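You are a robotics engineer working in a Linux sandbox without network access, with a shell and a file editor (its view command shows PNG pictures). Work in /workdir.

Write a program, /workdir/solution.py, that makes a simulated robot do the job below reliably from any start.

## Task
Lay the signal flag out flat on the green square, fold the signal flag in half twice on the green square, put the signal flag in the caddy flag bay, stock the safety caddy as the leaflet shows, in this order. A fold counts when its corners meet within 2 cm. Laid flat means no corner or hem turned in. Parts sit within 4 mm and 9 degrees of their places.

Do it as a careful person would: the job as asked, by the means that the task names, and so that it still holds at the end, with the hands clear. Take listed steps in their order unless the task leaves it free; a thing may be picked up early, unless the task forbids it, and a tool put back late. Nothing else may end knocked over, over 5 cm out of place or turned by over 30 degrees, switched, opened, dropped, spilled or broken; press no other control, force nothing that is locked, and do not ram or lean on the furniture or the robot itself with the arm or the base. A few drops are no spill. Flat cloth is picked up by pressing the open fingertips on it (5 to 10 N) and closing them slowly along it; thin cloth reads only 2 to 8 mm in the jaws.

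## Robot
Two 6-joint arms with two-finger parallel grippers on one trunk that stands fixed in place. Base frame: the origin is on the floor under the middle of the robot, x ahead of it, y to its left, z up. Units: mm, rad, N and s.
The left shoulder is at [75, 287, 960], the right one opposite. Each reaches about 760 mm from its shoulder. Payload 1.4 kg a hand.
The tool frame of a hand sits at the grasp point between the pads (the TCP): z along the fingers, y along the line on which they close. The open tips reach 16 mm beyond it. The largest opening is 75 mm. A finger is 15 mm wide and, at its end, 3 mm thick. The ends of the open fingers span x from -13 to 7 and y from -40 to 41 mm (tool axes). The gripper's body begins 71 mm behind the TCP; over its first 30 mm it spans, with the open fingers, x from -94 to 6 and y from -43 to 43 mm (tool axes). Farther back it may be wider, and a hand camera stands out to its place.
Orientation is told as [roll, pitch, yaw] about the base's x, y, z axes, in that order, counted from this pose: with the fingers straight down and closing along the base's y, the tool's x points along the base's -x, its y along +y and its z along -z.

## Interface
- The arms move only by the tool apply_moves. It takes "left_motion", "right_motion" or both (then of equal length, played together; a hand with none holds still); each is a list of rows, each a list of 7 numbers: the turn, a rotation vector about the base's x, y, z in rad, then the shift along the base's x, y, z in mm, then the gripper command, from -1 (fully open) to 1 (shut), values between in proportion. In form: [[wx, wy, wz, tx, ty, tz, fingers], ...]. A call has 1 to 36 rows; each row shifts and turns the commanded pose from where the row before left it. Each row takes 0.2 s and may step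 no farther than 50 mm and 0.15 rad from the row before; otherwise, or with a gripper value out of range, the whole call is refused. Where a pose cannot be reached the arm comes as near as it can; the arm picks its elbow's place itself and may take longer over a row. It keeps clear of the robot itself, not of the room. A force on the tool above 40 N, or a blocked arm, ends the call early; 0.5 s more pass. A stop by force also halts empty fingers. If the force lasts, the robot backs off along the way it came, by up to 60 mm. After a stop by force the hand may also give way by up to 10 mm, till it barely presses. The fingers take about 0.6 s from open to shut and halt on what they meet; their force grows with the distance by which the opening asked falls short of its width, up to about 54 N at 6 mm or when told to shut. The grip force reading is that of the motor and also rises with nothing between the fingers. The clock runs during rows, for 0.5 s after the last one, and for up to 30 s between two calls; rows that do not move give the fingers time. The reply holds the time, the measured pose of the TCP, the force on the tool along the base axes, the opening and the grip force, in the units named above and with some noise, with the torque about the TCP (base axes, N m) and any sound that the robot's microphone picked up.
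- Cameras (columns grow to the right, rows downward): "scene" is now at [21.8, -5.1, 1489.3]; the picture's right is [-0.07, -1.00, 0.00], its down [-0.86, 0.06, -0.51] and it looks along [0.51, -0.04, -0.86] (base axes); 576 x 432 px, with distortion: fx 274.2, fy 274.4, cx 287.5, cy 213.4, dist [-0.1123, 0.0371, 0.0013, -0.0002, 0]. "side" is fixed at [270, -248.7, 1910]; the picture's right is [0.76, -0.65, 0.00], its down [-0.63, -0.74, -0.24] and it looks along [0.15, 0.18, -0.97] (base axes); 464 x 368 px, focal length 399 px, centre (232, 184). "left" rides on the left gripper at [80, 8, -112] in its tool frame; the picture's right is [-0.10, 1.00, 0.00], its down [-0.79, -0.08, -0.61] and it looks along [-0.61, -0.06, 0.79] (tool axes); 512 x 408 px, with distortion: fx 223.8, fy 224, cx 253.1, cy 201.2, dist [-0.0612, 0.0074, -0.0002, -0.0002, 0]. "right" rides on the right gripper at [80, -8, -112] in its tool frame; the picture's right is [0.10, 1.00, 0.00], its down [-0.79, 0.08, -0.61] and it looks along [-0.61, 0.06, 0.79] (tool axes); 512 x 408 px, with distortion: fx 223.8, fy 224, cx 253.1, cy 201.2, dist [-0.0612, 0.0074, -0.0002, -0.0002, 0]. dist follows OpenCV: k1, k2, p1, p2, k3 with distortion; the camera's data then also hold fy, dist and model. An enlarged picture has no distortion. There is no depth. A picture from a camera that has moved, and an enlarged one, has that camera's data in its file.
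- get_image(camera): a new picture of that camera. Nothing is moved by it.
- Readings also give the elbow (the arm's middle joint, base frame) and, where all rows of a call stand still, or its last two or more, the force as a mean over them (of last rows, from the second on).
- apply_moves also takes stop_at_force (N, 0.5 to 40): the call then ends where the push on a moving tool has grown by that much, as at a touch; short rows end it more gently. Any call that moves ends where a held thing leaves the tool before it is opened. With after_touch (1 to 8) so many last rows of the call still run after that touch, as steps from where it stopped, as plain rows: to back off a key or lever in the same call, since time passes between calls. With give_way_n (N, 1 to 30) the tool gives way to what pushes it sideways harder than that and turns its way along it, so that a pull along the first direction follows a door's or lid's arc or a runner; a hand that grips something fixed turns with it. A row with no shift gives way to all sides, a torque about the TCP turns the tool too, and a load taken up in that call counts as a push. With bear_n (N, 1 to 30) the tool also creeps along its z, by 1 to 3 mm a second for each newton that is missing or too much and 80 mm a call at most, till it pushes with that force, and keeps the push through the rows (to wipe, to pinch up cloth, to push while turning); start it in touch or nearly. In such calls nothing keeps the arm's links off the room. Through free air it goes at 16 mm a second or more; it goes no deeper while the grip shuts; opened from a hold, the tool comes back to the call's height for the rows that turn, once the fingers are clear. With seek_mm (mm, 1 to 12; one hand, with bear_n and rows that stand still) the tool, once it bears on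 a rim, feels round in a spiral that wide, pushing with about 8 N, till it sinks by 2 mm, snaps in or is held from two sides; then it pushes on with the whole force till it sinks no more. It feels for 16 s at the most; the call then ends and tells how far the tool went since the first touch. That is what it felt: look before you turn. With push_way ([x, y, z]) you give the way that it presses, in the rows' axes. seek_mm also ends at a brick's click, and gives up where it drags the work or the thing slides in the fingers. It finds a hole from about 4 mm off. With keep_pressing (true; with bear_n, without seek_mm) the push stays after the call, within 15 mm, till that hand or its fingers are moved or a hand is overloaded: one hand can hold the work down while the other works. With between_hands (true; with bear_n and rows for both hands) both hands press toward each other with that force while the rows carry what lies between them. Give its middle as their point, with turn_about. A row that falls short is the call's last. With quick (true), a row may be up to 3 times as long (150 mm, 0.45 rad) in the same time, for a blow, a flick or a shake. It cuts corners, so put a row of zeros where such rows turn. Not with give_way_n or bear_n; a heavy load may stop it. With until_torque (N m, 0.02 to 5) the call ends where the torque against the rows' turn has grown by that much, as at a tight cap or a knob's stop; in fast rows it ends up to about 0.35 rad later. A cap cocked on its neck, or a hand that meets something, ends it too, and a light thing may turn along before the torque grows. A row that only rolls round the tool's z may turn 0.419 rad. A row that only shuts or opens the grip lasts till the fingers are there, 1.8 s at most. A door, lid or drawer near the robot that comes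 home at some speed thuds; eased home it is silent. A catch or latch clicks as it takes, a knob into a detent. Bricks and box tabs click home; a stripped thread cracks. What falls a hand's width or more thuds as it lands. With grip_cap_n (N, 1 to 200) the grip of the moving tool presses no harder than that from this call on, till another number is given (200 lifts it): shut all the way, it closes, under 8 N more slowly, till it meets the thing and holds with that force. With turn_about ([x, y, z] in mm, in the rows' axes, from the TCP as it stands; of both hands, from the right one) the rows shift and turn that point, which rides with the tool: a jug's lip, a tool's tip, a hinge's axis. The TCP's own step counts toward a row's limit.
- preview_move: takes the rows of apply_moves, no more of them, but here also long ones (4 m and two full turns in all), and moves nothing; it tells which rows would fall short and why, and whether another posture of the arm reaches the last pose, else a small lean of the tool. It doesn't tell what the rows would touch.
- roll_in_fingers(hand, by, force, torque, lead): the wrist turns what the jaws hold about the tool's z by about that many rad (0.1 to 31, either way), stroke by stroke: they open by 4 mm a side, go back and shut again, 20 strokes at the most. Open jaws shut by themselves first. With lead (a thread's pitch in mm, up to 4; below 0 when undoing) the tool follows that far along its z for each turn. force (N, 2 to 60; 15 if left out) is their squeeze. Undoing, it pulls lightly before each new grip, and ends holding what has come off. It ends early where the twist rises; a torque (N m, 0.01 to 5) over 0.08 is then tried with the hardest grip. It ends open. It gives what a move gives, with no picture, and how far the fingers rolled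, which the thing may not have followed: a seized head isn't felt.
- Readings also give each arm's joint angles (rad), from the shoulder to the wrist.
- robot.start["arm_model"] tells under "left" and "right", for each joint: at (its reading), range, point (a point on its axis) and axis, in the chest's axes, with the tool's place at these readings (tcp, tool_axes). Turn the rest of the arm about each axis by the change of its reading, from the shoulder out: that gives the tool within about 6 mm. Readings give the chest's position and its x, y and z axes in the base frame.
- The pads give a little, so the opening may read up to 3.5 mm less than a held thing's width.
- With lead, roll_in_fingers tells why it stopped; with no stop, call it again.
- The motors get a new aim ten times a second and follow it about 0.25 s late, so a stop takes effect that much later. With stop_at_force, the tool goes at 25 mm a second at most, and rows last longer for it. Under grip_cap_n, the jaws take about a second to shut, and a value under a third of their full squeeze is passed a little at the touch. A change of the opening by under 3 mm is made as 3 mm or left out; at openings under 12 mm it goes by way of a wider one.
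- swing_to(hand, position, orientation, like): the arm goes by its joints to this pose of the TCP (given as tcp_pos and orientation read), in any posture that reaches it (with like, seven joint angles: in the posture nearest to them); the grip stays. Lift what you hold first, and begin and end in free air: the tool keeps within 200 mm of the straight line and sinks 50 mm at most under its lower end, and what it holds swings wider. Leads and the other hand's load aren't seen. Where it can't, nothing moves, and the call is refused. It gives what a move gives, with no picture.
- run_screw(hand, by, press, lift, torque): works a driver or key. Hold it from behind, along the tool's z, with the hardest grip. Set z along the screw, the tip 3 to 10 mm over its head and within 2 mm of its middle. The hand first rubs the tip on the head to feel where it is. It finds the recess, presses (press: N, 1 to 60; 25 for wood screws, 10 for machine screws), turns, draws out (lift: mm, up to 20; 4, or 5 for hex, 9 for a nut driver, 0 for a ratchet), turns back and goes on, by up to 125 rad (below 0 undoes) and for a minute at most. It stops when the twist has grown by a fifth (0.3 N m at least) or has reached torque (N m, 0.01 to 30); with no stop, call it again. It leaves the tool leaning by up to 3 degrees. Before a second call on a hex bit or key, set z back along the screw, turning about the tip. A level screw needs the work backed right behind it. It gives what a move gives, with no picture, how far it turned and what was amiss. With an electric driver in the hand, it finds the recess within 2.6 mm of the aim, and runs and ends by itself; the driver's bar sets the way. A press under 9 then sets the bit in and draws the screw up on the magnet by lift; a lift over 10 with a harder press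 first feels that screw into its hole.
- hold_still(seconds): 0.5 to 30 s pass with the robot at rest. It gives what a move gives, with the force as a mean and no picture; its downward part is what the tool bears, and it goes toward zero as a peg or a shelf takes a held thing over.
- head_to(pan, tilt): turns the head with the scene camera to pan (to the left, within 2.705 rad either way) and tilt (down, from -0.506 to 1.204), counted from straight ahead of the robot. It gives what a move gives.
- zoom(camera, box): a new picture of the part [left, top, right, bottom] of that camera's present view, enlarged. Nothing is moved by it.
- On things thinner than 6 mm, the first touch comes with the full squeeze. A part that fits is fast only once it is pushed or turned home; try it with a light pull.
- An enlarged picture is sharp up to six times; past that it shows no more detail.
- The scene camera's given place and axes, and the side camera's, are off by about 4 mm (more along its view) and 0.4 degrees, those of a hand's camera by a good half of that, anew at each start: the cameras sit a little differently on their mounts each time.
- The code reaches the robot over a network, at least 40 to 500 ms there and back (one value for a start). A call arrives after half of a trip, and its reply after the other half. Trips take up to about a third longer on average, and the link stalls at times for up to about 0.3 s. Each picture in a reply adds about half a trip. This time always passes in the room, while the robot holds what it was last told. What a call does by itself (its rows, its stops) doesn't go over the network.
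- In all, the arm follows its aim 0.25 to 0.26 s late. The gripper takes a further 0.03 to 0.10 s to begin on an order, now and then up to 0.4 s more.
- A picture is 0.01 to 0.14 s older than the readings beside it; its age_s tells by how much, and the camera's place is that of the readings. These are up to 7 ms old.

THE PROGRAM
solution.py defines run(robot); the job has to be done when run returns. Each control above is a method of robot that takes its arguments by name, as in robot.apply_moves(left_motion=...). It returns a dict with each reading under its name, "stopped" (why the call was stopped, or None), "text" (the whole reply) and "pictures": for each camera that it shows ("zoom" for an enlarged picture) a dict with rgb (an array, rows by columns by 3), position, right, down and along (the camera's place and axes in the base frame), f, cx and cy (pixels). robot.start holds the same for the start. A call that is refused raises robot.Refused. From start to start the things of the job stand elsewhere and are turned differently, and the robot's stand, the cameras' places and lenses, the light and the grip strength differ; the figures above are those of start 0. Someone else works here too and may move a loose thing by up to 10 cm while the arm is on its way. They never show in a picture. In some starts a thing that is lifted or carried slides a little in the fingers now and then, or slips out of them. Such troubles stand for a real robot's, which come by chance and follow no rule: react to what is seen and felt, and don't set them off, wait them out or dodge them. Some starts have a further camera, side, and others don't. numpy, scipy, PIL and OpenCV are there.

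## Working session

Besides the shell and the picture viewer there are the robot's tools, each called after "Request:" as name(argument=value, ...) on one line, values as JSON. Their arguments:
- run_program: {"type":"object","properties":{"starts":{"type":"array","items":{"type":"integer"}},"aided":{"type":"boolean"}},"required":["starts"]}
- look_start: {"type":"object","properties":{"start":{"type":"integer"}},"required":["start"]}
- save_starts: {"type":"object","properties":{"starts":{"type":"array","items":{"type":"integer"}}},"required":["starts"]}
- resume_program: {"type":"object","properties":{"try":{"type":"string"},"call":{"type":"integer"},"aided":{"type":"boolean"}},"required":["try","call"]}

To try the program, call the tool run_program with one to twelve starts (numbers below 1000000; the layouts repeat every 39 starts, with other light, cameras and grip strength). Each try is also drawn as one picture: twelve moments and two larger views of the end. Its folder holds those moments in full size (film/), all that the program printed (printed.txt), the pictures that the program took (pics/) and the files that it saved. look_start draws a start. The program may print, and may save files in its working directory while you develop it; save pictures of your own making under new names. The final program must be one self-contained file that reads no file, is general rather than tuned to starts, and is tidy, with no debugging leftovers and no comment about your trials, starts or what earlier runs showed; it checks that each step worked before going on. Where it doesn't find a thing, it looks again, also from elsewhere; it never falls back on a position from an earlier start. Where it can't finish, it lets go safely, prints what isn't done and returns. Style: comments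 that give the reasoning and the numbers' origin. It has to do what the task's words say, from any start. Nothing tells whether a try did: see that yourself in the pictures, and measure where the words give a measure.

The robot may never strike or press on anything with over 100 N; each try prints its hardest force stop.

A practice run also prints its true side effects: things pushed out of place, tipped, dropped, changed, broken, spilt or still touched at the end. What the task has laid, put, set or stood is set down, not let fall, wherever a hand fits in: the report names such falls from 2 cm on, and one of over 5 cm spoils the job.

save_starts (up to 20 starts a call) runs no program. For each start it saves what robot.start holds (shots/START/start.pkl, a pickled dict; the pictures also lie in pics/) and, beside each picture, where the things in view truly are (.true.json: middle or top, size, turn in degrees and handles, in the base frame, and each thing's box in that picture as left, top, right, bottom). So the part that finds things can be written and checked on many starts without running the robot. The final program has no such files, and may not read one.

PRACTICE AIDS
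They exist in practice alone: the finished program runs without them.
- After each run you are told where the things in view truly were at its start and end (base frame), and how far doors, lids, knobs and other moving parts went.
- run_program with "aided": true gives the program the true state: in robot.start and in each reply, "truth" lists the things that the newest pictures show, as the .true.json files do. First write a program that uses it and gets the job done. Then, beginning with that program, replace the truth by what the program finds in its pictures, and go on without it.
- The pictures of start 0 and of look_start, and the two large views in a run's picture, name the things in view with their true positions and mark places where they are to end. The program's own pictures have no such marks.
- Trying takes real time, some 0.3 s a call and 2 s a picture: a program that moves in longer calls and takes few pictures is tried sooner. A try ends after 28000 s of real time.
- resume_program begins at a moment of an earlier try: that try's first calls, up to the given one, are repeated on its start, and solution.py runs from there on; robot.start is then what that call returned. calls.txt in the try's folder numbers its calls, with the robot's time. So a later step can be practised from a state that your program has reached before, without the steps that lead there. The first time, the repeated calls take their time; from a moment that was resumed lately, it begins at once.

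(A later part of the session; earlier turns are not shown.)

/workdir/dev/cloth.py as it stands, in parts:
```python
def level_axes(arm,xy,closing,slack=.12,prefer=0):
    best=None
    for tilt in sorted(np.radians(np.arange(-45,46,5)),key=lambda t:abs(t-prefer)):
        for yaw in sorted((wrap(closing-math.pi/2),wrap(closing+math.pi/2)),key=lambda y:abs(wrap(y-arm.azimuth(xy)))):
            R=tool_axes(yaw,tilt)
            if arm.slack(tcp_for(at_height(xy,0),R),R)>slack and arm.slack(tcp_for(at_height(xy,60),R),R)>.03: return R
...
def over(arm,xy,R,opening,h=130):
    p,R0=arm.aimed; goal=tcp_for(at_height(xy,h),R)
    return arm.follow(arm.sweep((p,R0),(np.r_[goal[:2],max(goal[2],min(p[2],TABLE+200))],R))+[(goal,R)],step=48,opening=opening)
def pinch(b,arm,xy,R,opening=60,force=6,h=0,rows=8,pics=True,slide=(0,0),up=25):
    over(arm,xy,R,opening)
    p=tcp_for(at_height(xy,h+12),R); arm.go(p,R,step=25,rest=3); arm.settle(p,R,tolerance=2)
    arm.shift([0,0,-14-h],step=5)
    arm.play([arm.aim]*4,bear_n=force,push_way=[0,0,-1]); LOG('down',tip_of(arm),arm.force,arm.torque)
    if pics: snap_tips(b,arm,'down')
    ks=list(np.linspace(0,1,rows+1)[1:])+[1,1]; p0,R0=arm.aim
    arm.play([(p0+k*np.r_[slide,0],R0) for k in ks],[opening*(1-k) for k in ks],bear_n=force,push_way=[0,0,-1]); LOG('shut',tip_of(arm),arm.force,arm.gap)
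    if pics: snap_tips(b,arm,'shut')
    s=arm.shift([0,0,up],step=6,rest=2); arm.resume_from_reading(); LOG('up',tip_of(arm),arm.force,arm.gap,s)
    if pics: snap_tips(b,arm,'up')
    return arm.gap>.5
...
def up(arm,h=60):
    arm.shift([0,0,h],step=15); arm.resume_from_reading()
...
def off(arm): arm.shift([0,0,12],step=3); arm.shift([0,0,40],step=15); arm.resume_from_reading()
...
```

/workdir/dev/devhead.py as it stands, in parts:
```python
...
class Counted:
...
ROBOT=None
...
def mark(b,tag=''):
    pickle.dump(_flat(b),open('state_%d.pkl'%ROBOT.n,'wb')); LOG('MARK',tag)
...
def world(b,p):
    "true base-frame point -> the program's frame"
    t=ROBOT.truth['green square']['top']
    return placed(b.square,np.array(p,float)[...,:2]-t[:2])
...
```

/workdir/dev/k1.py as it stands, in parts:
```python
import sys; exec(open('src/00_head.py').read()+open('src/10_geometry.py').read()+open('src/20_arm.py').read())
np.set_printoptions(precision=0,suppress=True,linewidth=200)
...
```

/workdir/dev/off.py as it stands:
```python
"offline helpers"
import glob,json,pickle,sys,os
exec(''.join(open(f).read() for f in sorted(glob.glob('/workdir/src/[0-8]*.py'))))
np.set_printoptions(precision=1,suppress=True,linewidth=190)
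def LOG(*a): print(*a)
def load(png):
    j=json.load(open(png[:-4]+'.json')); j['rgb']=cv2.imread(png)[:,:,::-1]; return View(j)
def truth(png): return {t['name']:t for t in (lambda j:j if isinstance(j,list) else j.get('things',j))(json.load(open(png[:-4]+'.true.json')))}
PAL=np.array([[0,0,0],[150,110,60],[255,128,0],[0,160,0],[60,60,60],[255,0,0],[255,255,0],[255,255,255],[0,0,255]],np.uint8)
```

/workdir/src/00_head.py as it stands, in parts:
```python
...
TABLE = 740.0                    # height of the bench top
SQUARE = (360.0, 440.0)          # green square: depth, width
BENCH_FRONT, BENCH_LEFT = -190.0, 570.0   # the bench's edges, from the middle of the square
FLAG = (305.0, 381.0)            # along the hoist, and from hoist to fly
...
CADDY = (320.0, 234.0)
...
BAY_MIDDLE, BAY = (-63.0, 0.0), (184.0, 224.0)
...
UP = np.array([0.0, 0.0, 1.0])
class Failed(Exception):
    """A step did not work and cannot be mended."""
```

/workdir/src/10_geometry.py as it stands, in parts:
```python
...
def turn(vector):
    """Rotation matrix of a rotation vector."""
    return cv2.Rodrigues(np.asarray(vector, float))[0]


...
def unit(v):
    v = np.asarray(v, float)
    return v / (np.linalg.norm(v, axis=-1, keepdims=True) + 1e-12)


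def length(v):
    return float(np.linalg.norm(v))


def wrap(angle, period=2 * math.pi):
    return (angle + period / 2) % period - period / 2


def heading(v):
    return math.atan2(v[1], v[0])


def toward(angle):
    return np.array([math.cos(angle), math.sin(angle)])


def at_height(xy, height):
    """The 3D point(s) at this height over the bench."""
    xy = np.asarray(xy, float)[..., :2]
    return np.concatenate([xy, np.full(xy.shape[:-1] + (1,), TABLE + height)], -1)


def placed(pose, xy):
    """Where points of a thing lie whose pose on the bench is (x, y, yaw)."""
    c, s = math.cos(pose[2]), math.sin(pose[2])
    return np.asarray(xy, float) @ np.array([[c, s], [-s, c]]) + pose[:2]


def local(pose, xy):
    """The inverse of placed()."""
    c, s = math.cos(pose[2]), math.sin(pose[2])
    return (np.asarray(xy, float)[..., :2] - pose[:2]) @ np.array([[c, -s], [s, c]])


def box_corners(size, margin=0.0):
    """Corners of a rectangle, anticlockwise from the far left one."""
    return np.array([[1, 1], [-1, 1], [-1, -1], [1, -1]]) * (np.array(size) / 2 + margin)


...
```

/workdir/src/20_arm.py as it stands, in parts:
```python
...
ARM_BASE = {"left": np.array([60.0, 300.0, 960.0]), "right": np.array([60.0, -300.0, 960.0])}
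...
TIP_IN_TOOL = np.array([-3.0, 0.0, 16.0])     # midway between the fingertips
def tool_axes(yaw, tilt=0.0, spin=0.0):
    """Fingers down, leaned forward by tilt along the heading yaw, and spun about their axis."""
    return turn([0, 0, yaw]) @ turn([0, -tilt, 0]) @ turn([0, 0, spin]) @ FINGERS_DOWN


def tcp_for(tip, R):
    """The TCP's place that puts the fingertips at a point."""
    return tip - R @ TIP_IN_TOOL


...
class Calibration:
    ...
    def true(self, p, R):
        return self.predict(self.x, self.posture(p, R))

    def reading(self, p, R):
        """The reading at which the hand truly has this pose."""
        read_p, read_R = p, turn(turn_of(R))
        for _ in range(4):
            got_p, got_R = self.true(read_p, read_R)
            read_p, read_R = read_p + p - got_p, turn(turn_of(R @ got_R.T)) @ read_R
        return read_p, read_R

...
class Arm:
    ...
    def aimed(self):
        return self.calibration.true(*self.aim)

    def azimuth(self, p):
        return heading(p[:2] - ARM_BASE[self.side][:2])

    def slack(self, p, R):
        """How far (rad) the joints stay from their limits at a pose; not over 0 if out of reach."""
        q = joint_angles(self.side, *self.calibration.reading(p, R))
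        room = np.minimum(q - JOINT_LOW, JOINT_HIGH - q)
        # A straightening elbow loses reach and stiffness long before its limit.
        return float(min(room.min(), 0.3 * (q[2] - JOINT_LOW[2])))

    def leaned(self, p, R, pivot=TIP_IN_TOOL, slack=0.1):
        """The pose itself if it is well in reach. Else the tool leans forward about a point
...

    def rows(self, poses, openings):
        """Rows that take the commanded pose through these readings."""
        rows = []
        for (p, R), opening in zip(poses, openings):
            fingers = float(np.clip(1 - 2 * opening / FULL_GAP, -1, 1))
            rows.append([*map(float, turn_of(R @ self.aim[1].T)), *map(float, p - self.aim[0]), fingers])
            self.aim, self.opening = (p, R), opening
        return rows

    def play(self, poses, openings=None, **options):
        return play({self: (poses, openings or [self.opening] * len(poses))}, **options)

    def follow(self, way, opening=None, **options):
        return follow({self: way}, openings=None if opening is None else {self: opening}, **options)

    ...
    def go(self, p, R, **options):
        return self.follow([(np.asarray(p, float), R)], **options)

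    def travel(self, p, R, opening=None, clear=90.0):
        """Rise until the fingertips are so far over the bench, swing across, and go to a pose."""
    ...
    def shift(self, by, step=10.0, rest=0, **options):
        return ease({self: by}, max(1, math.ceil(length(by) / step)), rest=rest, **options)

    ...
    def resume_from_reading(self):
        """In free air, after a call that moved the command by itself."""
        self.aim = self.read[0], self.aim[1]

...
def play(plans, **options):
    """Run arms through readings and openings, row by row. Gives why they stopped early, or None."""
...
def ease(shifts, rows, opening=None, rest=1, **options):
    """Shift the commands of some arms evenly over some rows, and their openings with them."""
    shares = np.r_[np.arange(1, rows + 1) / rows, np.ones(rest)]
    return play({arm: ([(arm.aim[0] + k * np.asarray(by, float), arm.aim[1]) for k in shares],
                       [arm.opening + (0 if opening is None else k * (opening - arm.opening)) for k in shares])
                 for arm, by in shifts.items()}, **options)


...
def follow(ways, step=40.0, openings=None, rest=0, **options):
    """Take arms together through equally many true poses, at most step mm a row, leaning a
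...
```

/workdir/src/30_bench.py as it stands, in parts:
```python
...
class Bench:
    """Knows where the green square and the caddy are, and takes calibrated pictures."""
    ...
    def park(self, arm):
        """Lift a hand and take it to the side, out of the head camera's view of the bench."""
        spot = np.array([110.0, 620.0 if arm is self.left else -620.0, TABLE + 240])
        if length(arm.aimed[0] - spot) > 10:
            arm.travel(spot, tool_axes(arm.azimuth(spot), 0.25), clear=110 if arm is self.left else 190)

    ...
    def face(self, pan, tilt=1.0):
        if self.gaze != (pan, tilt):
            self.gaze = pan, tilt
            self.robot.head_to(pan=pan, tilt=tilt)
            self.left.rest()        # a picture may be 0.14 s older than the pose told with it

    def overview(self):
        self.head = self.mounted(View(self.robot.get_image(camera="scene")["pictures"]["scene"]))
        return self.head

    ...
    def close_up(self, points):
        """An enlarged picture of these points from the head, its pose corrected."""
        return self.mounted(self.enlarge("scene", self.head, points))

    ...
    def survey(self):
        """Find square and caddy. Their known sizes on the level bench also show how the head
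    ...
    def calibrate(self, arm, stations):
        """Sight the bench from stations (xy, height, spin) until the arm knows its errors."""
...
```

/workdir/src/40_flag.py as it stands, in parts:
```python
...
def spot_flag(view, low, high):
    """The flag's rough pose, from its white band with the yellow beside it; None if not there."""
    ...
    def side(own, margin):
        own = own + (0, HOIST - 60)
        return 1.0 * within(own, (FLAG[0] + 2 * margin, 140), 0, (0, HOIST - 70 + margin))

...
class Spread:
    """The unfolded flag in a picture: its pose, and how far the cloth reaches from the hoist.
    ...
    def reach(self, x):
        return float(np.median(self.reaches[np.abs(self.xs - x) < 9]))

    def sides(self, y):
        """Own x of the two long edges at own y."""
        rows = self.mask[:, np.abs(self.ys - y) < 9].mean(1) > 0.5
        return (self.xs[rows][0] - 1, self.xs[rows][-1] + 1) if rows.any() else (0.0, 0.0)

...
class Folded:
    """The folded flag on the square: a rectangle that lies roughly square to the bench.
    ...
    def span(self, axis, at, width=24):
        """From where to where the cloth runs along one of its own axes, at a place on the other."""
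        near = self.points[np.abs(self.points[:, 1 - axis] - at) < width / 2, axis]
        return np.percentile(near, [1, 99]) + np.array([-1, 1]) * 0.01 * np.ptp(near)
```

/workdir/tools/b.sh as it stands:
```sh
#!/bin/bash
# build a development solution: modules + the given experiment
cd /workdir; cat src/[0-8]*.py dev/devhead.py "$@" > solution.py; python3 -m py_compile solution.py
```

```bash
cd /workdir; python3 - <<'E'
p='src/20_arm.py'; s=open(p).read()
s=s.replace('''    def rows(self, poses, openings):''','''    def level_axes(self, spots, closing):
        """The most upright, least spun axes that reach all these spots on the bench with both
        fingertips level, closing along a heading."""
        yaws = sorted((closing - math.pi / 2, closing + math.pi / 2),
                      key=lambda yaw: abs(wrap(yaw - self.azimuth(spots[0]))))
        choices = [tool_axes(yaw, tilt) for tilt in np.radians(np.arange(0, 46, 3)) for yaw in yaws]
        return max(choices, key=lambda R: min(0.13, *(
            self.slack(tcp_for(at_height(xy, 5), R), R) for xy in spots)))

    def rows(self, poses, openings):''')
open(p,'w').write(s)
E
cat > src/50_cloth.py <<'E'
# ---------------------------------------------------------------------------
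# Handling the flag
# ---------------------------------------------------------------------------
NEAREST_TIP = 260.0      # nearer than this, a spun hand's camera meets the robot's own deck
HOLDS_CLOTH = 0.7        # empty jaws read 0.0; two layers about 1.8
STILL = np.zeros(3)


def pressing(force):
    return {"bear_n": force, "push_way": [0, 0, -1]}


def lower(hands, opening, heights):
    """Bring fingertips over their spots, {arm: (xy, axes)}, and down by stages. Each stage
    steers out what the joints' friction left of the one before."""
    for arm, (xy, R) in hands.items():
        arm.travel(tcp_for(at_height(xy, 60), R), R, opening)
    follow({arm: [(tcp_for(at_height(xy, heights[0] + 10), R), R)] for arm, (xy, R) in hands.items()},
           step=25, rest=2)
    for height in heights:
        ease({arm: at_height(xy, height) - arm.tip for arm, (xy, _) in hands.items()}, 3)


def press(hands, opening, force):
    lower(hands, opening, (10, -2))
    ease(dict.fromkeys(hands, STILL), 3, **pressing(force))
    LOG("down", *[x for a, (xy, R) in hands.items() for x in (a.tip - at_height(xy, 0), a.force)])


def unload(arms):
    """Rise off the bench. Pressing has moved the command, so it is taken up anew in free air."""
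    ease(dict.fromkeys(arms, 22 * UP), 5)
    for arm in arms:
        arm.resume_from_reading()


def pinch(hands, opening, force):
    """Gather the cloth between pressing fingertips into a ridge, grip it and lift it a little.
    The ridge stands up in the last 19 mm; shutting these at once keeps it from slipping out."""
    for harder in (0, 2, 4):
        press(hands, opening, force + harder)
        ease(dict.fromkeys(hands, STILL), round((opening - 19) / 4), opening=19, rest=2,
             **pressing(force + harder))
        ease(dict.fromkeys(hands, STILL), 1, opening=0, rest=0)
        unload(hands)
        LOG("pinched", *[a.gap for a in hands])
        hands = {arm: spot for arm, spot in hands.items() if arm.gap < HOLDS_CLOTH}
        if not hands:
            return
    raise Failed("the flag could not be pinched up")


def carry(ways, step=8.0):
    """Take held cloth along {arm: [(fingertip place, axes), ...]} and check that it came along."""
    follow({arm: [arm.leaned(tcp_for(tip, R), R, slack=0.08) for tip, R in way] for arm, way in ways.items()},
           step=step)
    LOG("carried", *[x for a in ways for x in (a.tip, a.gap)])
    return all(arm.gap >= HOLDS_CLOTH for arm in ways)


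class Tow:
    """The flag dragged from one pose to another, on an arc, by one pressing fingertip.

    The bench's friction acts as at a radius r round the middle of the cloth's weight. On an arc of
    radius R it has no moment about a point r * r / R outside the middle, so the cloth does not
    twist under a fingertip there. A lead along the way keeps it trailing straight."""

    def __init__(self, flag, start, goal, lead=50.0):
        self.flag, self.start, self.angle = flag, start, wrap(goal[2] - start[2])
        self.chord = placed(goal, flag.middle) - placed(start, flag.middle)
        way = heading(self.chord) - self.angle / 2 - start[2]
        offset = flag.radius ** 2 * 2 * math.sin(self.angle / 2) / max(length(self.chord), 1.0)
        self.contact = flag.middle + lead * toward(way) - offset * toward(way + math.pi / 2)
        self.run = 8 * length(self.tip(0.125) - self.tip(0))

    def pose(self, share):
        yaw, turns = self.start[2] + share * self.angle, self.angle / (2 * math.pi)
        run = share * length(self.chord) * np.sinc(share * turns) / np.sinc(turns)
        middle = (placed(self.start, self.flag.middle)
                  + run * toward(heading(self.chord) + (share - 1) * self.angle / 2))
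        return np.r_[middle - placed(np.array([0, 0, yaw]), self.flag.middle), yaw]

    def tip(self, share):
        return placed(self.pose(share), self.contact)


class FlagWork:
    """Flattens, folds and stows the flag. The left hand works alone unless said otherwise."""

    def __init__(self, bench):
        self.bench, self.left, self.right = bench, bench.left, bench.right

    def on_square(self, x, y, yaw=0.0):
        return np.r_[placed(self.bench.square, (x, y)), self.bench.square[2] + yaw]

    def views(self):
        """Wide pictures of the flag's side of the bench, each from another turn of the head."""
        self.bench.park(self.left)
        self.bench.park(self.right)
        for pan, tilt in ((0.25, 1.0), (-0.1, 1.0), (0.6, 0.9)):
            self.bench.face(pan, tilt)
            yield self.bench.overview()

    def look(self):
        for wide in self.views():
            rough = spot_flag(wide, self.on_square(-260, -340)[:2], self.on_square(480, 620)[:2])
            if rough is not None:
                view = self.bench.close_up(at_height(placed(rough, box_corners(FLAG, 30)), 0))
                flag = Spread(view, rough)
                DEV_spread(self.bench, view, flag)
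                if flag.seen:
                    return flag
        raise Failed("the flag was not found")

    def look_folded(self):
        corners = placed(self.bench.square, box_corners(SQUARE, 8))
        for _ in self.views():
            view = self.bench.close_up(at_height(corners, 0))
            folded = Folded(view, corners.min(0), corners.max(0))
            DEV_folded(self.bench, view, folded)
            if folded.seen:
                return folded
        raise Failed("the folded flag was not found")

    # ----- towing -----------------------------------------------------------
    def trespass(self, tow):
        """By how many mm in all a tow breaks its bounds: the fingertip on the cloth, clear of the
        flap's roll and in easy reach; the cloth on the bench, clear of caddy and leaflet."""
        flag, (x, y) = tow.flag, tow.contact
        excess = [abs(x) - 125, y - HOIST + 30, HOIST - y - flag.reach(np.clip(x, -130, 130)) + 45]
        hull = box_corners(FLAG)
        hull[2:, 1] = HOIST - flag.reach(-130), HOIST - flag.reach(130)
        for share in (0.25, 0.5, 0.75):
            x, y = local(self.bench.square, placed(tow.pose(share), hull)).T
            excess += [BENCH_FRONT - 10 - x.min(), x.max() - 340, -222 - y.min(), y.max() - BENCH_LEFT]
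        for share in (0, 0.5, 1):
            tip = tow.tip(share)
            excess += [NEAREST_TIP - tip[0], length(tip - ARM_BASE["left"][:2]) - 570]
        return np.maximum(excess, 0).sum()

    def next_tow(self, flag, goals):
        """The shortest tow to one of the goals, or else the first of two by way of another pose."""
        def cost(*tows):
            return sum(100 + tow.run + 20 * self.trespass(tow) for tow in tows)

        direct = min((Tow(flag, flag.pose, goal) for goal in goals), key=cost)
        if self.trespass(direct) == 0:
            return direct
        goal, ticks = direct.pose(1), np.r_[-180:181:45.0, -20, 20]
        stops = [np.r_[(flag.pose[:2] + goal[:2]) / 2 + (x, y), flag.pose[2] + share * direct.angle]
                 for x in ticks for y in ticks for share in (0, 0.5, 1)]
        plans = [(direct,)] + [(Tow(flag, flag.pose, stop), Tow(flag, stop, goal)) for stop in stops]
        return min(plans, key=lambda tows: cost(*tows))[0]

    def glide(self, tips, axes, force):
        """Slide the pressing left fingertips through places; 3.5 mm a row lets the push keep up."""
        arm, z = self.left, (self.left.aimed[0] + self.left.aimed[1] @ TIP_IN_TOOL)[2]
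        poses = [arm.leaned(tcp_for(np.r_[xy, z], R), R, slack=0.14) for xy, R in zip(tips, axes)]
        arm.play([arm.calibration.reading(*pose) for pose in poses], **pressing(force))
        LOG("glided", arm.tip - np.r_[tips[-1], TABLE], arm.force)

    def tow(self, tow):
        arm = self.left
        shares = np.linspace(0, 1, math.ceil(max(tow.run / 3.5, abs(tow.angle) / 0.05)) + 1)
        tips = [tow.tip(share) for share in shares]
        yaw = np.mean([arm.azimuth(tip) for tip in tips]) - tow.angle / 2
        axes = [tool_axes(yaw + share * tow.angle) for share in shares]
        LOG("tow", tow.contact, tips[0], tips[-1], tow.pose(1) * [1, 1, 57.3], self.trespass(tow))
        first = arm.leaned(tcp_for(at_height(tips[0], 0), axes[0]), axes[0], slack=0.14)[1]
        press({arm: (tips[0], first)}, 0, 3)
        self.glide(tips[1:], axes[1:], 3)
        unload([arm])

    def bring(self, flag, goals, within_mm, within_degrees):
        """Tow the flag until it lies at one of the goals."""
        for _ in range(6):
            if any(length(goal[:2] - flag.pose[:2]) < within_mm
                   and abs(wrap(goal[2] - flag.pose[2])) < math.radians(within_degrees) for goal in goals):
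                return flag
            self.tow(self.next_tow(flag, goals))
            flag = self.look()
        raise Failed("the flag could not be drawn into place")

    # ----- laying it flat ---------------------------------------------------
    def stroke(self, flag, x, height, opening=0):
        """Brush over the flap's roll toward the fly without pressing. The roll follows the
        fingertip a little way, which draws the flap back."""
        arm, fold = self.left, HOIST - flag.reach(x)
        start, end = placed(flag.pose, [(x, fold + 55), (x, fold - 70)])
        R = arm.level_axes([start, end], heading(end - start) + (math.pi / 2 if opening else 0))
        lower({arm: (placed(flag.pose, (x, fold + 75)), R)}, opening, (height + 6,))
        for share in (0, 0.3, 0.65, 1):
            arm.shift(at_height(start + share * (end - start), height) - arm.tip, step=6)
        arm.shift(50 * UP, step=25)
        DEV_truth(self.bench, "stroke %d %d" % (x, height))

    def narrow_flap(self, flag):
        """With the fly toward the robot, stroke the flap back to a strip along the fly."""
        x = max(20.0, 470 - self.bench.square[0])      # leaves room for the strokes
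        goals = [self.on_square(x + dx, y, -math.pi / 2) for dx in (0, 30, 60) for y in range(40, 321, 20)]
        history = []
        for round_ in range(8):
            flag = self.bring(flag, goals, 40, 12)
            history.append(np.mean([flag.reach(x) for x in range(-130, 131, 20)]))
            stuck = len(history) > 2 and history[-1] < history[-3] + 4
            if flag.shortfall < 85 or (stuck and flag.shortfall < 105):
                break
            for x, height, opening in DEV_strokes(flag, round_):
                self.stroke(flag, x, height, opening)
            flag = self.look()
        return flag

    def drop_flap(self, flag, farther):
        """Push the strip over the bench's front edge, where it falls open, and draw the flag back.
        The fingertips stay down meanwhile, so that the flag cannot slide off."""
        arm = self.left
        depth, y = flag.shortfall, local(self.bench.square, flag.pose[:2])[1]
        # The strip falls once the fold stands out by 10 mm more than the strip is deep.
        overhang = depth + 10 + farther
        ready = self.on_square(BENCH_FRONT + HOIST - depth - 30, y, -math.pi / 2)
        tow = Tow(flag, flag.pose, ready, lead=25)
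        if abs(tow.contact[0]) > 100:
            flag = self.bring(flag, [ready + (90, 0, 0)], 25, 4)
            tow = Tow(flag, flag.pose, ready, lead=25)
        self.tow(tow)
        flag = self.look()
        DEV_mark(self, "edge")
        # 120 mm from the hoist, the fingertips lead the flag on its way back.
        start, back = placed(flag.pose, (0, HOIST - 120)), toward(self.bench.square[2])
        fold = local(self.bench.square, placed(flag.pose, (0, depth - HOIST)))[0]
        push = fold - BENCH_FRONT + overhang
        opening = DEV_drop_opening()
        R = arm.level_axes([start], self.bench.square[2] + math.pi / 2)
        press({arm: (start, R)}, opening, 4)
        for a, b in ((0, -push), (-push, depth + overhang + 45 - push)):
            runs = np.linspace(a, b, math.ceil(abs(b - a) / 3.5) + 1)[1:]
            self.glide([start + run * back for run in runs], [R] * len(runs), 4)
            ease({arm: STILL}, 4, **pressing(4))
            DEV_truth(self.bench, "slid")
        unload([arm])

    def lay_flat(self):
        flag = self.look()
        for farther in (0, 15, 30, 30):
            if not flag.flat:
                flag = self.narrow_flap(flag)
                DEV_mark(self, "strip")
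                self.drop_flap(flag, farther)
                flag = self.look()
                DEV_mark(self, "dropped")
            if flag.flat:
                # A little near and to the right, where both hands reach it best.
                flag = self.bring(flag, [self.on_square(-8, -5)], 11, 3)
            if flag.flat:
                return flag
        raise Failed("the flag would not lie flat")

    # ----- folding ----------------------------------------------------------
    def fold_lengthwise(self, flag):
        """Both hands pinch the long middle line at its ends and lift it, so that the halves hang
        side by side. Drawn toward the robot as they sink, these lie down one on the other."""
        yaw, fly = flag.pose[2], HOIST - flag.reach(0) + 18
        spots = {self.left: placed(flag.pose, (0, HOIST - 18)),
                 self.right: placed(flag.pose, (np.mean(flag.sides(fly)), fly))}
        hands = {arm: (xy, arm.level_axes([xy], yaw)) for arm, xy in spots.items()}
        LOG("spots", *spots.values())
        pinch(hands, 56, 7)
        DEV_truth(self.bench, "pinched")
        # Forward, height, and how far the fingers lean (share of 32 degrees) to lay the crease over.
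        way = np.array([(0, 80, 0), (40, 135, 0.3), (90, 140, 0.7), (30, 112, 1), (-15, 80, 1),
                        (-55, 45, 1), (-90, 10, 1)])
        way[1:, 0] += max(0, 325 - min(xy[0] for xy in spots.values()) + 90) * np.minimum(way[1:, 2] / 0.7, 1)
        axis = np.r_[toward(yaw - math.pi / 2), 0] * math.radians(32)
        held = carry({arm: [(at_height(xy + forward * toward(yaw), height), turn(lean * axis) @ R)
                            for forward, height, lean in way] for arm, (xy, R) in hands.items()})
        ease(dict.fromkeys(hands, STILL), 4, opening=30)
        ease(dict.fromkeys(hands, np.r_[-20 * toward(yaw), 60]), 6)
        return held

    def fold_across(self, strip):
        """The strip is lifted by its middle and laid down doubled in the same way."""
        arm, yaw = self.left, strip.pose[2]
        y = strip.span(1, 0, width=100).mean() + DEV_bias()
        near, far = strip.span(0, y, width=60)
        R = tool_axes(yaw)
        # Only beside the crease does a pinch raise both layers. The ridge runs right across and
        # stays standing, so it can be taken again in its middle, from where the strip hangs square.
        start, middle = placed(strip.pose, [(near + 15, y), ((near + far) / 2 - 3, y)])
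        LOG("spots", start, middle)
        pinch({arm: (start, R)}, 72, 6)
        carry({arm: [(at_height(start, 32), R)]})
        ease({arm: STILL}, 6, opening=72)
        DEV_truth(self.bench, "ridge")
        arm.go(tcp_for(at_height(middle, 32), R), R, step=8)
        arm.shift(at_height(middle, 8) - arm.tip, step=6, rest=1)
        ease({arm: STILL}, 8, opening=19, rest=0)
        ease({arm: STILL}, 1, opening=0, rest=0)
        DEV_truth(self.bench, "regrip")
        # A long shallow drag draws the under half out straight. It ends where the right hand
        # can reach the fold, with room for a finger between fold and caddy.
        x, square = max(-95, 300 - self.bench.square[0]), tool_axes(self.bench.square[2])
        held = carry({arm: [(at_height(middle, 180), R)]}, step=10)
        DEV_truth(self.bench, "hang")
        carry({arm: [(at_height(self.on_square(x, y), 190), square) for y in (100, 200)]}, step=20)
        way = [(160, 160), (100, 140), (20, 115), (-60, 80), (-110, 50), (-140, 20)]
        held &= carry({arm: [(at_height(self.on_square(x, y), height), square) for y, height in way]}, step=10)
        ease({arm: STILL}, 4, opening=30)
        ease({arm: np.array([0, -10, 70])}, 6)
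        return held

    def stow(self, packet):
        """The right hand takes all four layers at the last fold: one finger pins them while the
        other sweeps the fold up against it. The packet then trails over the wall into the bay."""
        arm, opening, bite = self.right, 56, DEV_bite()
        x = packet.span(0, 0, width=100).mean()
        left = toward(packet.pose[2] + math.pi / 2)
        pin = placed(packet.pose, (x, packet.span(1, x)[0] + bite))
        spot = pin - left * (opening / 2 + 1.5)
        R = arm.level_axes([spot, pin], heading(left))
        lower({arm: (spot, R)}, opening, (25, 12, 0))
        ease({arm: STILL}, 3, **pressing(6))
        ease({arm: np.r_[left * (opening - 19) / 2, 0]}, 10, opening=19, rest=2, **pressing(6))
        ease({arm: np.r_[left * 7, 0]}, 1, opening=0, rest=0)
        unload([arm])
        DEV_truth(self.bench, "nose")
        # Along the bay's middle line, from its left wall: y and height.
        way = [(150, 58), (112, 62), (40, 55), (-20, 40), (-60, 20)]
        caddy, upright = self.bench.caddy, tool_axes(self.bench.caddy[2])
        held = carry({arm: [(at_height(pin - 10 * left, 45), R)]
                      + [(at_height(placed(caddy, (BAY_MIDDLE[0], y)), height), upright) for y, height in way]})
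        ease({arm: STILL}, 4, opening=22)
        ease({arm: 70 * UP}, 7)
        return held


E
cat >> dev/devhead.py <<'E'
import json,glob
def start_number(robot):
    t={x['name']:x for x in robot.start.get('truth',[])}
    if 'signal flag' not in t: return 0
    c=np.array(t['signal flag']['own_corners'])
    def d(s):
        j=json.load(open('/workdir/shots/%d/pics/000_scene.true.json'%s)); j=j if isinstance(j,list) else j['things']
        return length(np.array([x for x in j if x['name']=='signal flag'][0]['own_corners'])-c)
    return min(range(39),key=d)
V={}
def _keep(view,tag):
    cv2.imwrite('s%03d_%s.png'%(ROBOT.n,tag),view.rgb[:,:,::-1]); d={k:x for k,x in vars(view).items() if k not in ('rgb','classes','smooth')}
    pickle.dump((d,dict(ROBOT.truth)),open('s%03d_%s.pkl'%(ROBOT.n,tag),'wb'))
def _tc(b):
    t=ROBOT.truth.get('signal flag')
    if not t or 'green square' not in ROBOT.truth: return None,None
    c=np.array(t['own_corners'],float); c[:,:2]=world(b,c); return c,t
def _gaps(c): return {n:int(round(length(c[i]-c[j]))) for n,i,j in (('AD',0,3),('BC',1,2),('AB',0,1),('DC',3,2),('AC',0,2),('BD',1,3))}
def _show(c,t): return ' '.join('%d,%d,%d'%(*p[:2],p[2]-740) for p in np.round(c))+' top %d open %.2f'%(t['top_z']-740,t['lies_open'])
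def DEV_spread(b,view,f):
    _keep(view,'spread'); c,t=_tc(b); e=''
    if t:
        u=unit(c[3,:2]-c[0,:2]); e=(f.pose-np.r_[(c[0,:2]+c[3,:2])/2+HOIST*np.array([u[1],-u[0]]),heading(u)])*[1,1,57.3]; e='err %s | %s'%(np.round(e,1),_show(c,t))
    LOG('SPREAD',np.round(f.pose*[1,1,57.3]),'reach',[int(f.reach(x)) for x in (-130,-50,20,90,130)],'flat' if f.flat else '',e)
def DEV_folded(b,view,f):
    _keep(view,'folded'); c,t=_tc(b)
    LOG('FOLDED',*((np.round(f.pose*[1,1,57.3]),np.round(f.size)) if f.seen else ()),*((_show(c,t),_gaps(c)) if t else ()))
def DEV_truth(b,tag):
    if not ROBOT.truth: return
    v=b.close_up(at_height(placed(b.square,[[-260,-230],[-260,420],[260,420],[260,-230]]),0)); _keep(v,tag.split()[0]); c,t=_tc(b)
    u=unit(c[3,:2]-c[0,:2]); w=np.array([u[1],-u[0]]); LOG('  ',tag,_show(c,t),'Bw %d Cw %d'%((c[1,:2]-c[0,:2])@w,(c[2,:2]-c[0,:2])@w))
def DEV_mark(o,tag): mark(o.bench,tag)
def DEV_strokes(f,k): return V['strokes'](f,k)
def DEV_drop_opening(): return V['drop']
def DEV_bias(): return V['bias']
def DEV_bite(): return V['bite']
def start_up(robot):
    b=Bench(Counted(robot)); L,R=b.left,b.right
    b.park(L); b.park(R); b.survey()
    G=lambda x,y:placed(b.square,(x,y))
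    b.calibrate(L,[(G(30,-220),200,0),(G(-40,-330),150,0),(G(60,-150),130,-.3),(G(-60,-100),230,0),(G(-110,-200),150,.6),(G(-110,130),160,-.7),(G(-100,0),220,0),(G(-60,300),170,-1.2),(G(0,250),150,.9)])
    b.park(L); C=lambda x,y:placed(b.caddy,(x,y))
    b.calibrate(R,[(C(-60,-60),260,0),(C(40,-100),220,.6),(C(-100,0),170,-.6),(C(60,30),170,0),(C(-60,200),170,0),(C(-120,120),150,.5),(C(20,0),130,0)])
    b.park(R)
    return b
def cloth_all(b,stage=0):
    w=FlagWork(b)
    try:
        if stage<1: flag=w.lay_flat(); mark(b,'flat')
        if stage<2: w.fold_lengthwise(flag if stage<1 else w.look()); strip=w.look_folded(); mark(b,'one')
        if stage<3: w.fold_across(strip if stage<2 else w.look_folded()); packet=w.look_folded(); mark(b,'two')
        w.stow(packet if stage<3 else w.look_folded()); b.park(b.right); b.overview(); v=b.close_up(at_height(placed(b.caddy,box_corners(CADDY,20)),20)); _keep(v,'bay'); c,t=_tc(b); LOG('BAY',_show(c,t),_gaps(c)); mark(b,'stowed')
    except Failed as e: LOG('FAILED',e)
E
cat > dev/e103.py <<'E'
def run(robot):
    n=start_number(robot); b=start_up(robot); LOG('start',n); mark(b,'ready')
    V['strokes']=[lambda f,k:[(30,13,0),(70,11,0),(40,10,0)] if k<2 else [(-50,2,0),(20,2,0),(90,2,0)],
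                  lambda f,k:[(90,3,0),(20,3,0),(-50,3,0)],
                  lambda f,k:[(50,12,70),(0,10,70),(70,8,70)] if k<1 else [(-20,3,70),(70,3,70),(30,3,70)],
                  lambda f,k:[(20,6,0),(90,6,0),(50,6,0)] if k<1 else [(-40,3,0),(30,3,0),(100,3,0)]][n%4]
    V['drop']=(0,70)[n//4%2]; V['bias']=(5,7,9)[n%3]; V['bite']=(28,36)[n%2]
    cloth_all(b)
E
tools/b.sh dev/e103.py; cat > /tmp/a.py <<'E'
exec(open('/workdir/dev/off.py').read())
import time
class A_: pass
for s in range(39):
    T=truth('shots/%d/pics/000_scene.png'%s); C=np.array(T['signal flag']['own_corners'])[:,:2]; u=unit(C[3]-C[0]); tp=np.r_[(C[0]+C[3])/2+HOIST*np.array([u[1],-u[0]]),heading(u)]
    if s==0:
        d='runs/112_start4/pics/'; F=Spread(load(d+'007_zoom.png'),spot_flag(load(d+'006_scene.png'),(150,-200),(900,800)))
    F.pose=tp; b=A_(); b.left=b.right=None; b.square=np.r_[T['green square']['top'][:2],0]; w=FlagWork(b)
    x=max(20.0,470-b.square[0]); goals=[w.on_square(x+dx,y,-math.pi/2) for dx in (0,30,60) for y in range(40,321,20)]
    t=time.time(); tw=w.next_tow(F,goals); e=tw.pose(1); 
    G=copy.copy(F); G.middle=np.zeros(2); G.radius=131; G.reaches=G.reaches*0+381; G.pose=np.r_[b.square[0]-190+235,e[1],-math.pi/2]; t2=w.next_tow(G,[w.on_square(-8,-5)])
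    print(s,b.square[:2],'%.0f'%math.degrees(tp[2]),tw.contact,(e-b.square)*[1,1,57.3],int(tw.run),int(w.trespass(tw)),'| back',t2.contact,(t2.pose(1)-b.square)*[1,1,57.3],int(t2.run),int(w.trespass(t2)))
E
python3 /tmp/a.py
```

```text
0 [485. 215.] 6 [-79.6 122.7] [ 50.9  -4.5 -42.1] 186 0 | back [-9.4 87.7] [ 63.5 175.2 -45. ] 245 5
1 [435. 265.] 0 [-122.3   48.3] [ 95. 120. -90.] 350 0 | back [  81.1 -108.8] [108.5  37.5 -45. ] 209 0
2 [385.  65.] 8 [-122.3   81.8] [115. 100. -90.] 380 0 | back [  91.1 -113. ] [108.5  27.5 -45. ] 209 0
3 [385. 165.] 4 [-108.8  102.8] [115. 140. -90.] 365 0 | back [  73.2 -104.2] [108.5  47.5 -45. ] 210 0
4 [385. 215.] 5 [-107.2   99.9] [115. 120. -90.] 369 0 | back [  81.1 -108.8] [108.5  37.5 -45. ] 209 0
5 [485. 165.] -9 [-120.    -4.2] [ 20. 160. -90.] 315 0 | back [ 66.9 -99.4] [108.5  57.5 -45. ] 212 0
6 [435. 115.] 1 [-116.5   89.8] [ 95.  80. -90.] 352 0 | back [ 103.5 -116.2] [108.5  17.5 -45. ] 210 3
7 [485.  65.] -5 [-100.7   61. ] [ 80. 180. -90.] 343 0 | back [  22.  -146.3] [ 63.5  87.5 -45. ] 209 0
8 [435. 265.] 12 [-121.2   77.9] [ 65. 100. -90.] 394 0 | back [  91.1 -113. ] [108.5  27.5 -45. ] 209 0
9 [435. 215.] 2 [-123.9   12. ] [ 35. 160. -90.] 357 0 | back [ 66.9 -99.4] [108.5  57.5 -45. ] 212 0
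10 [435. 165.] 4 [-121.6   19.1] [ 35. 220. -90.] 365 0 | back [  22.5 -123.6] [ 63.5 107.5 -45. ] 211 0
11 [385. 165.] -8 [-120.8   52.4] [115. 120. -90.] 318 0 | back [  81.1 -108.8] [108.5  37.5 -45. ] 209 0
12 [385. 165.] -9 [-121.8   77.6] [115.  80. -90.] 315 0 | back [ 103.5 -116.2] [108.5  17.5 -45. ] 210 0
13 [385. 115.] 8 [-108.3  105.6] [ 85.  60. -90.] 380 0 | back [ 26.1 133.1] [ 63.5 162.5 -45. ] 209 0
14 [385.  65.] 1 [-123.7   69.4] [115. 120. -90.] 350 0 | back [  81.1 -108.8] [108.5  37.5 -45. ] 209 0
15 [385. 115.] 9 [-93.4 119.9] [ 85. 120. -90.] 383 0 | back [  81.1 -108.8] [108.5  37.5 -45. ] 209 0
16 [535. 215.] 26 [-118.2  108.5] [ 64.   80.1 -32.2] 225 0 | back [ 103.4 -116.2] [108.5  17.6 -45. ] 210 46
17 [485. 115.] -2 [-119.3  -16. ] [ 20. 140. -90.] 342 0 | back [  73.2 -104.2] [108.5  47.5 -45. ] 210 5
18 [435. 265.] 6 [-116.3   84. ] [ 65. 140. -90.] 373 0 | back [  73.2 -104.2] [108.5  47.5 -45. ] 210 0
19 [435. 165.] 9 [-106.   114.4] [ 65. 100. -90.] 383 0 | back [  91.1 -113. ] [108.5  27.5 -45. ] 209 0
20 [435. 265.] -4 [-119.8   77.4] [ 65. 120. -90.] 334 0 | back [  81.1 -108.8] [108.5  37.5 -45. ] 209 0
21 [485. 215.] 11 [-116.9   39.4] [ 50. 160. -90.] 393 0 | back [ 66.9 -99.4] [108.5  57.5 -45. ] 212 0
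22 [435.  65.] 14 [-117.    98.4] [ 65. 120. -90.] 402 0 | back [  81.1 -108.8] [108.5  37.5 -45. ] 209 0
23 [485. 115.] -3 [-123.5   56. ] [ 80. 120. -90.] 337 0 | back [  81.1 -108.8] [108.5  37.5 -45. ] 209 16
24 [385. 215.] -6 [-107.   106.9] [115. 100. -90.] 324 0 | back [  91.1 -113. ] [108.5  27.5 -45. ] 209 0
25 [485. 215.] 18 [-84.5 127.7] [ 61.2  68.7 -35.9] 209 0 | back [ 111.8 -117.2] [108.5  11.9 -45. ] 212 9
26 [435. 115.] 10 [-119.    70.9] [ 95. 140. -90.] 387 0 | back [  73.2 -104.2] [108.5  47.5 -45. ] 210 0
27 [385. 165.] -9 [-122.3   77.9] [ 85. 140. -90.] 313 0 | back [  73.2 -104.2] [108.5  47.5 -45. ] 210 0
28 [435. 165.] 14 [-123.8   14.7] [ 35. 180. -90.] 404 0 | back [ 61.9 -94.9] [108.5  67.5 -45. ] 215 0
29 [435. 165.] 12 [-120.3   72.6] [ 95. 160. -90.] 393 0 | back [ 66.9 -99.4] [108.5  57.5 -45. ] 212 0
30 [385. 165.] -6 [-106.6  107.2] [115.  60. -90.] 326 0 | back [ 26.1 133.1] [ 63.5 162.5 -45. ] 209 0
31 [435. 165.] 10 [-121.9   58.3] [ 95. 180. -90.] 387 0 | back [ 61.9 -94.9] [108.5  67.5 -45. ] 215 0
32 [385. 115.] 5 [-110.9   96.1] [ 85. 120. -90.] 366 0 | back [  81.1 -108.8] [108.5  37.5 -45. ] 209 0
33 [435. 265.] 6 [-124.7   60.8] [ 65. 160. -90.] 370 0 | back [ 66.9 -99.4] [108.5  57.5 -45. ] 212 0
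34 [385. 215.] 15 [-82.7 115.3] [115. 120. -90.] 409 0 | back [  81.1 -108.8] [108.5  37.5 -45. ] 209 0
35 [435. 215.] 19 [-122.3   55.4] [ 65. 180. -90.] 422 0 | back [ 61.9 -94.9] [108.5  67.5 -45. ] 215 0
36 [435. 165.] 12 [-118.2   79. ] [ 95. 100. -90.] 395 0 | back [  91.1 -113. ] [108.5  27.5 -45. ] 209 0
37 [385. 265.] 11 [-122.3   73.6] [ 85. 120. -90.] 391 0 | back [  81.1 -108.8] [108.5  37.5 -45. ] 209 0
38 [435. 215.] -17 [-120.    -8.5] [ 35. 180. -90.] 282 0 | back [ 61.9 -94.9] [108.5  67.5 -45. ] 215 0
```

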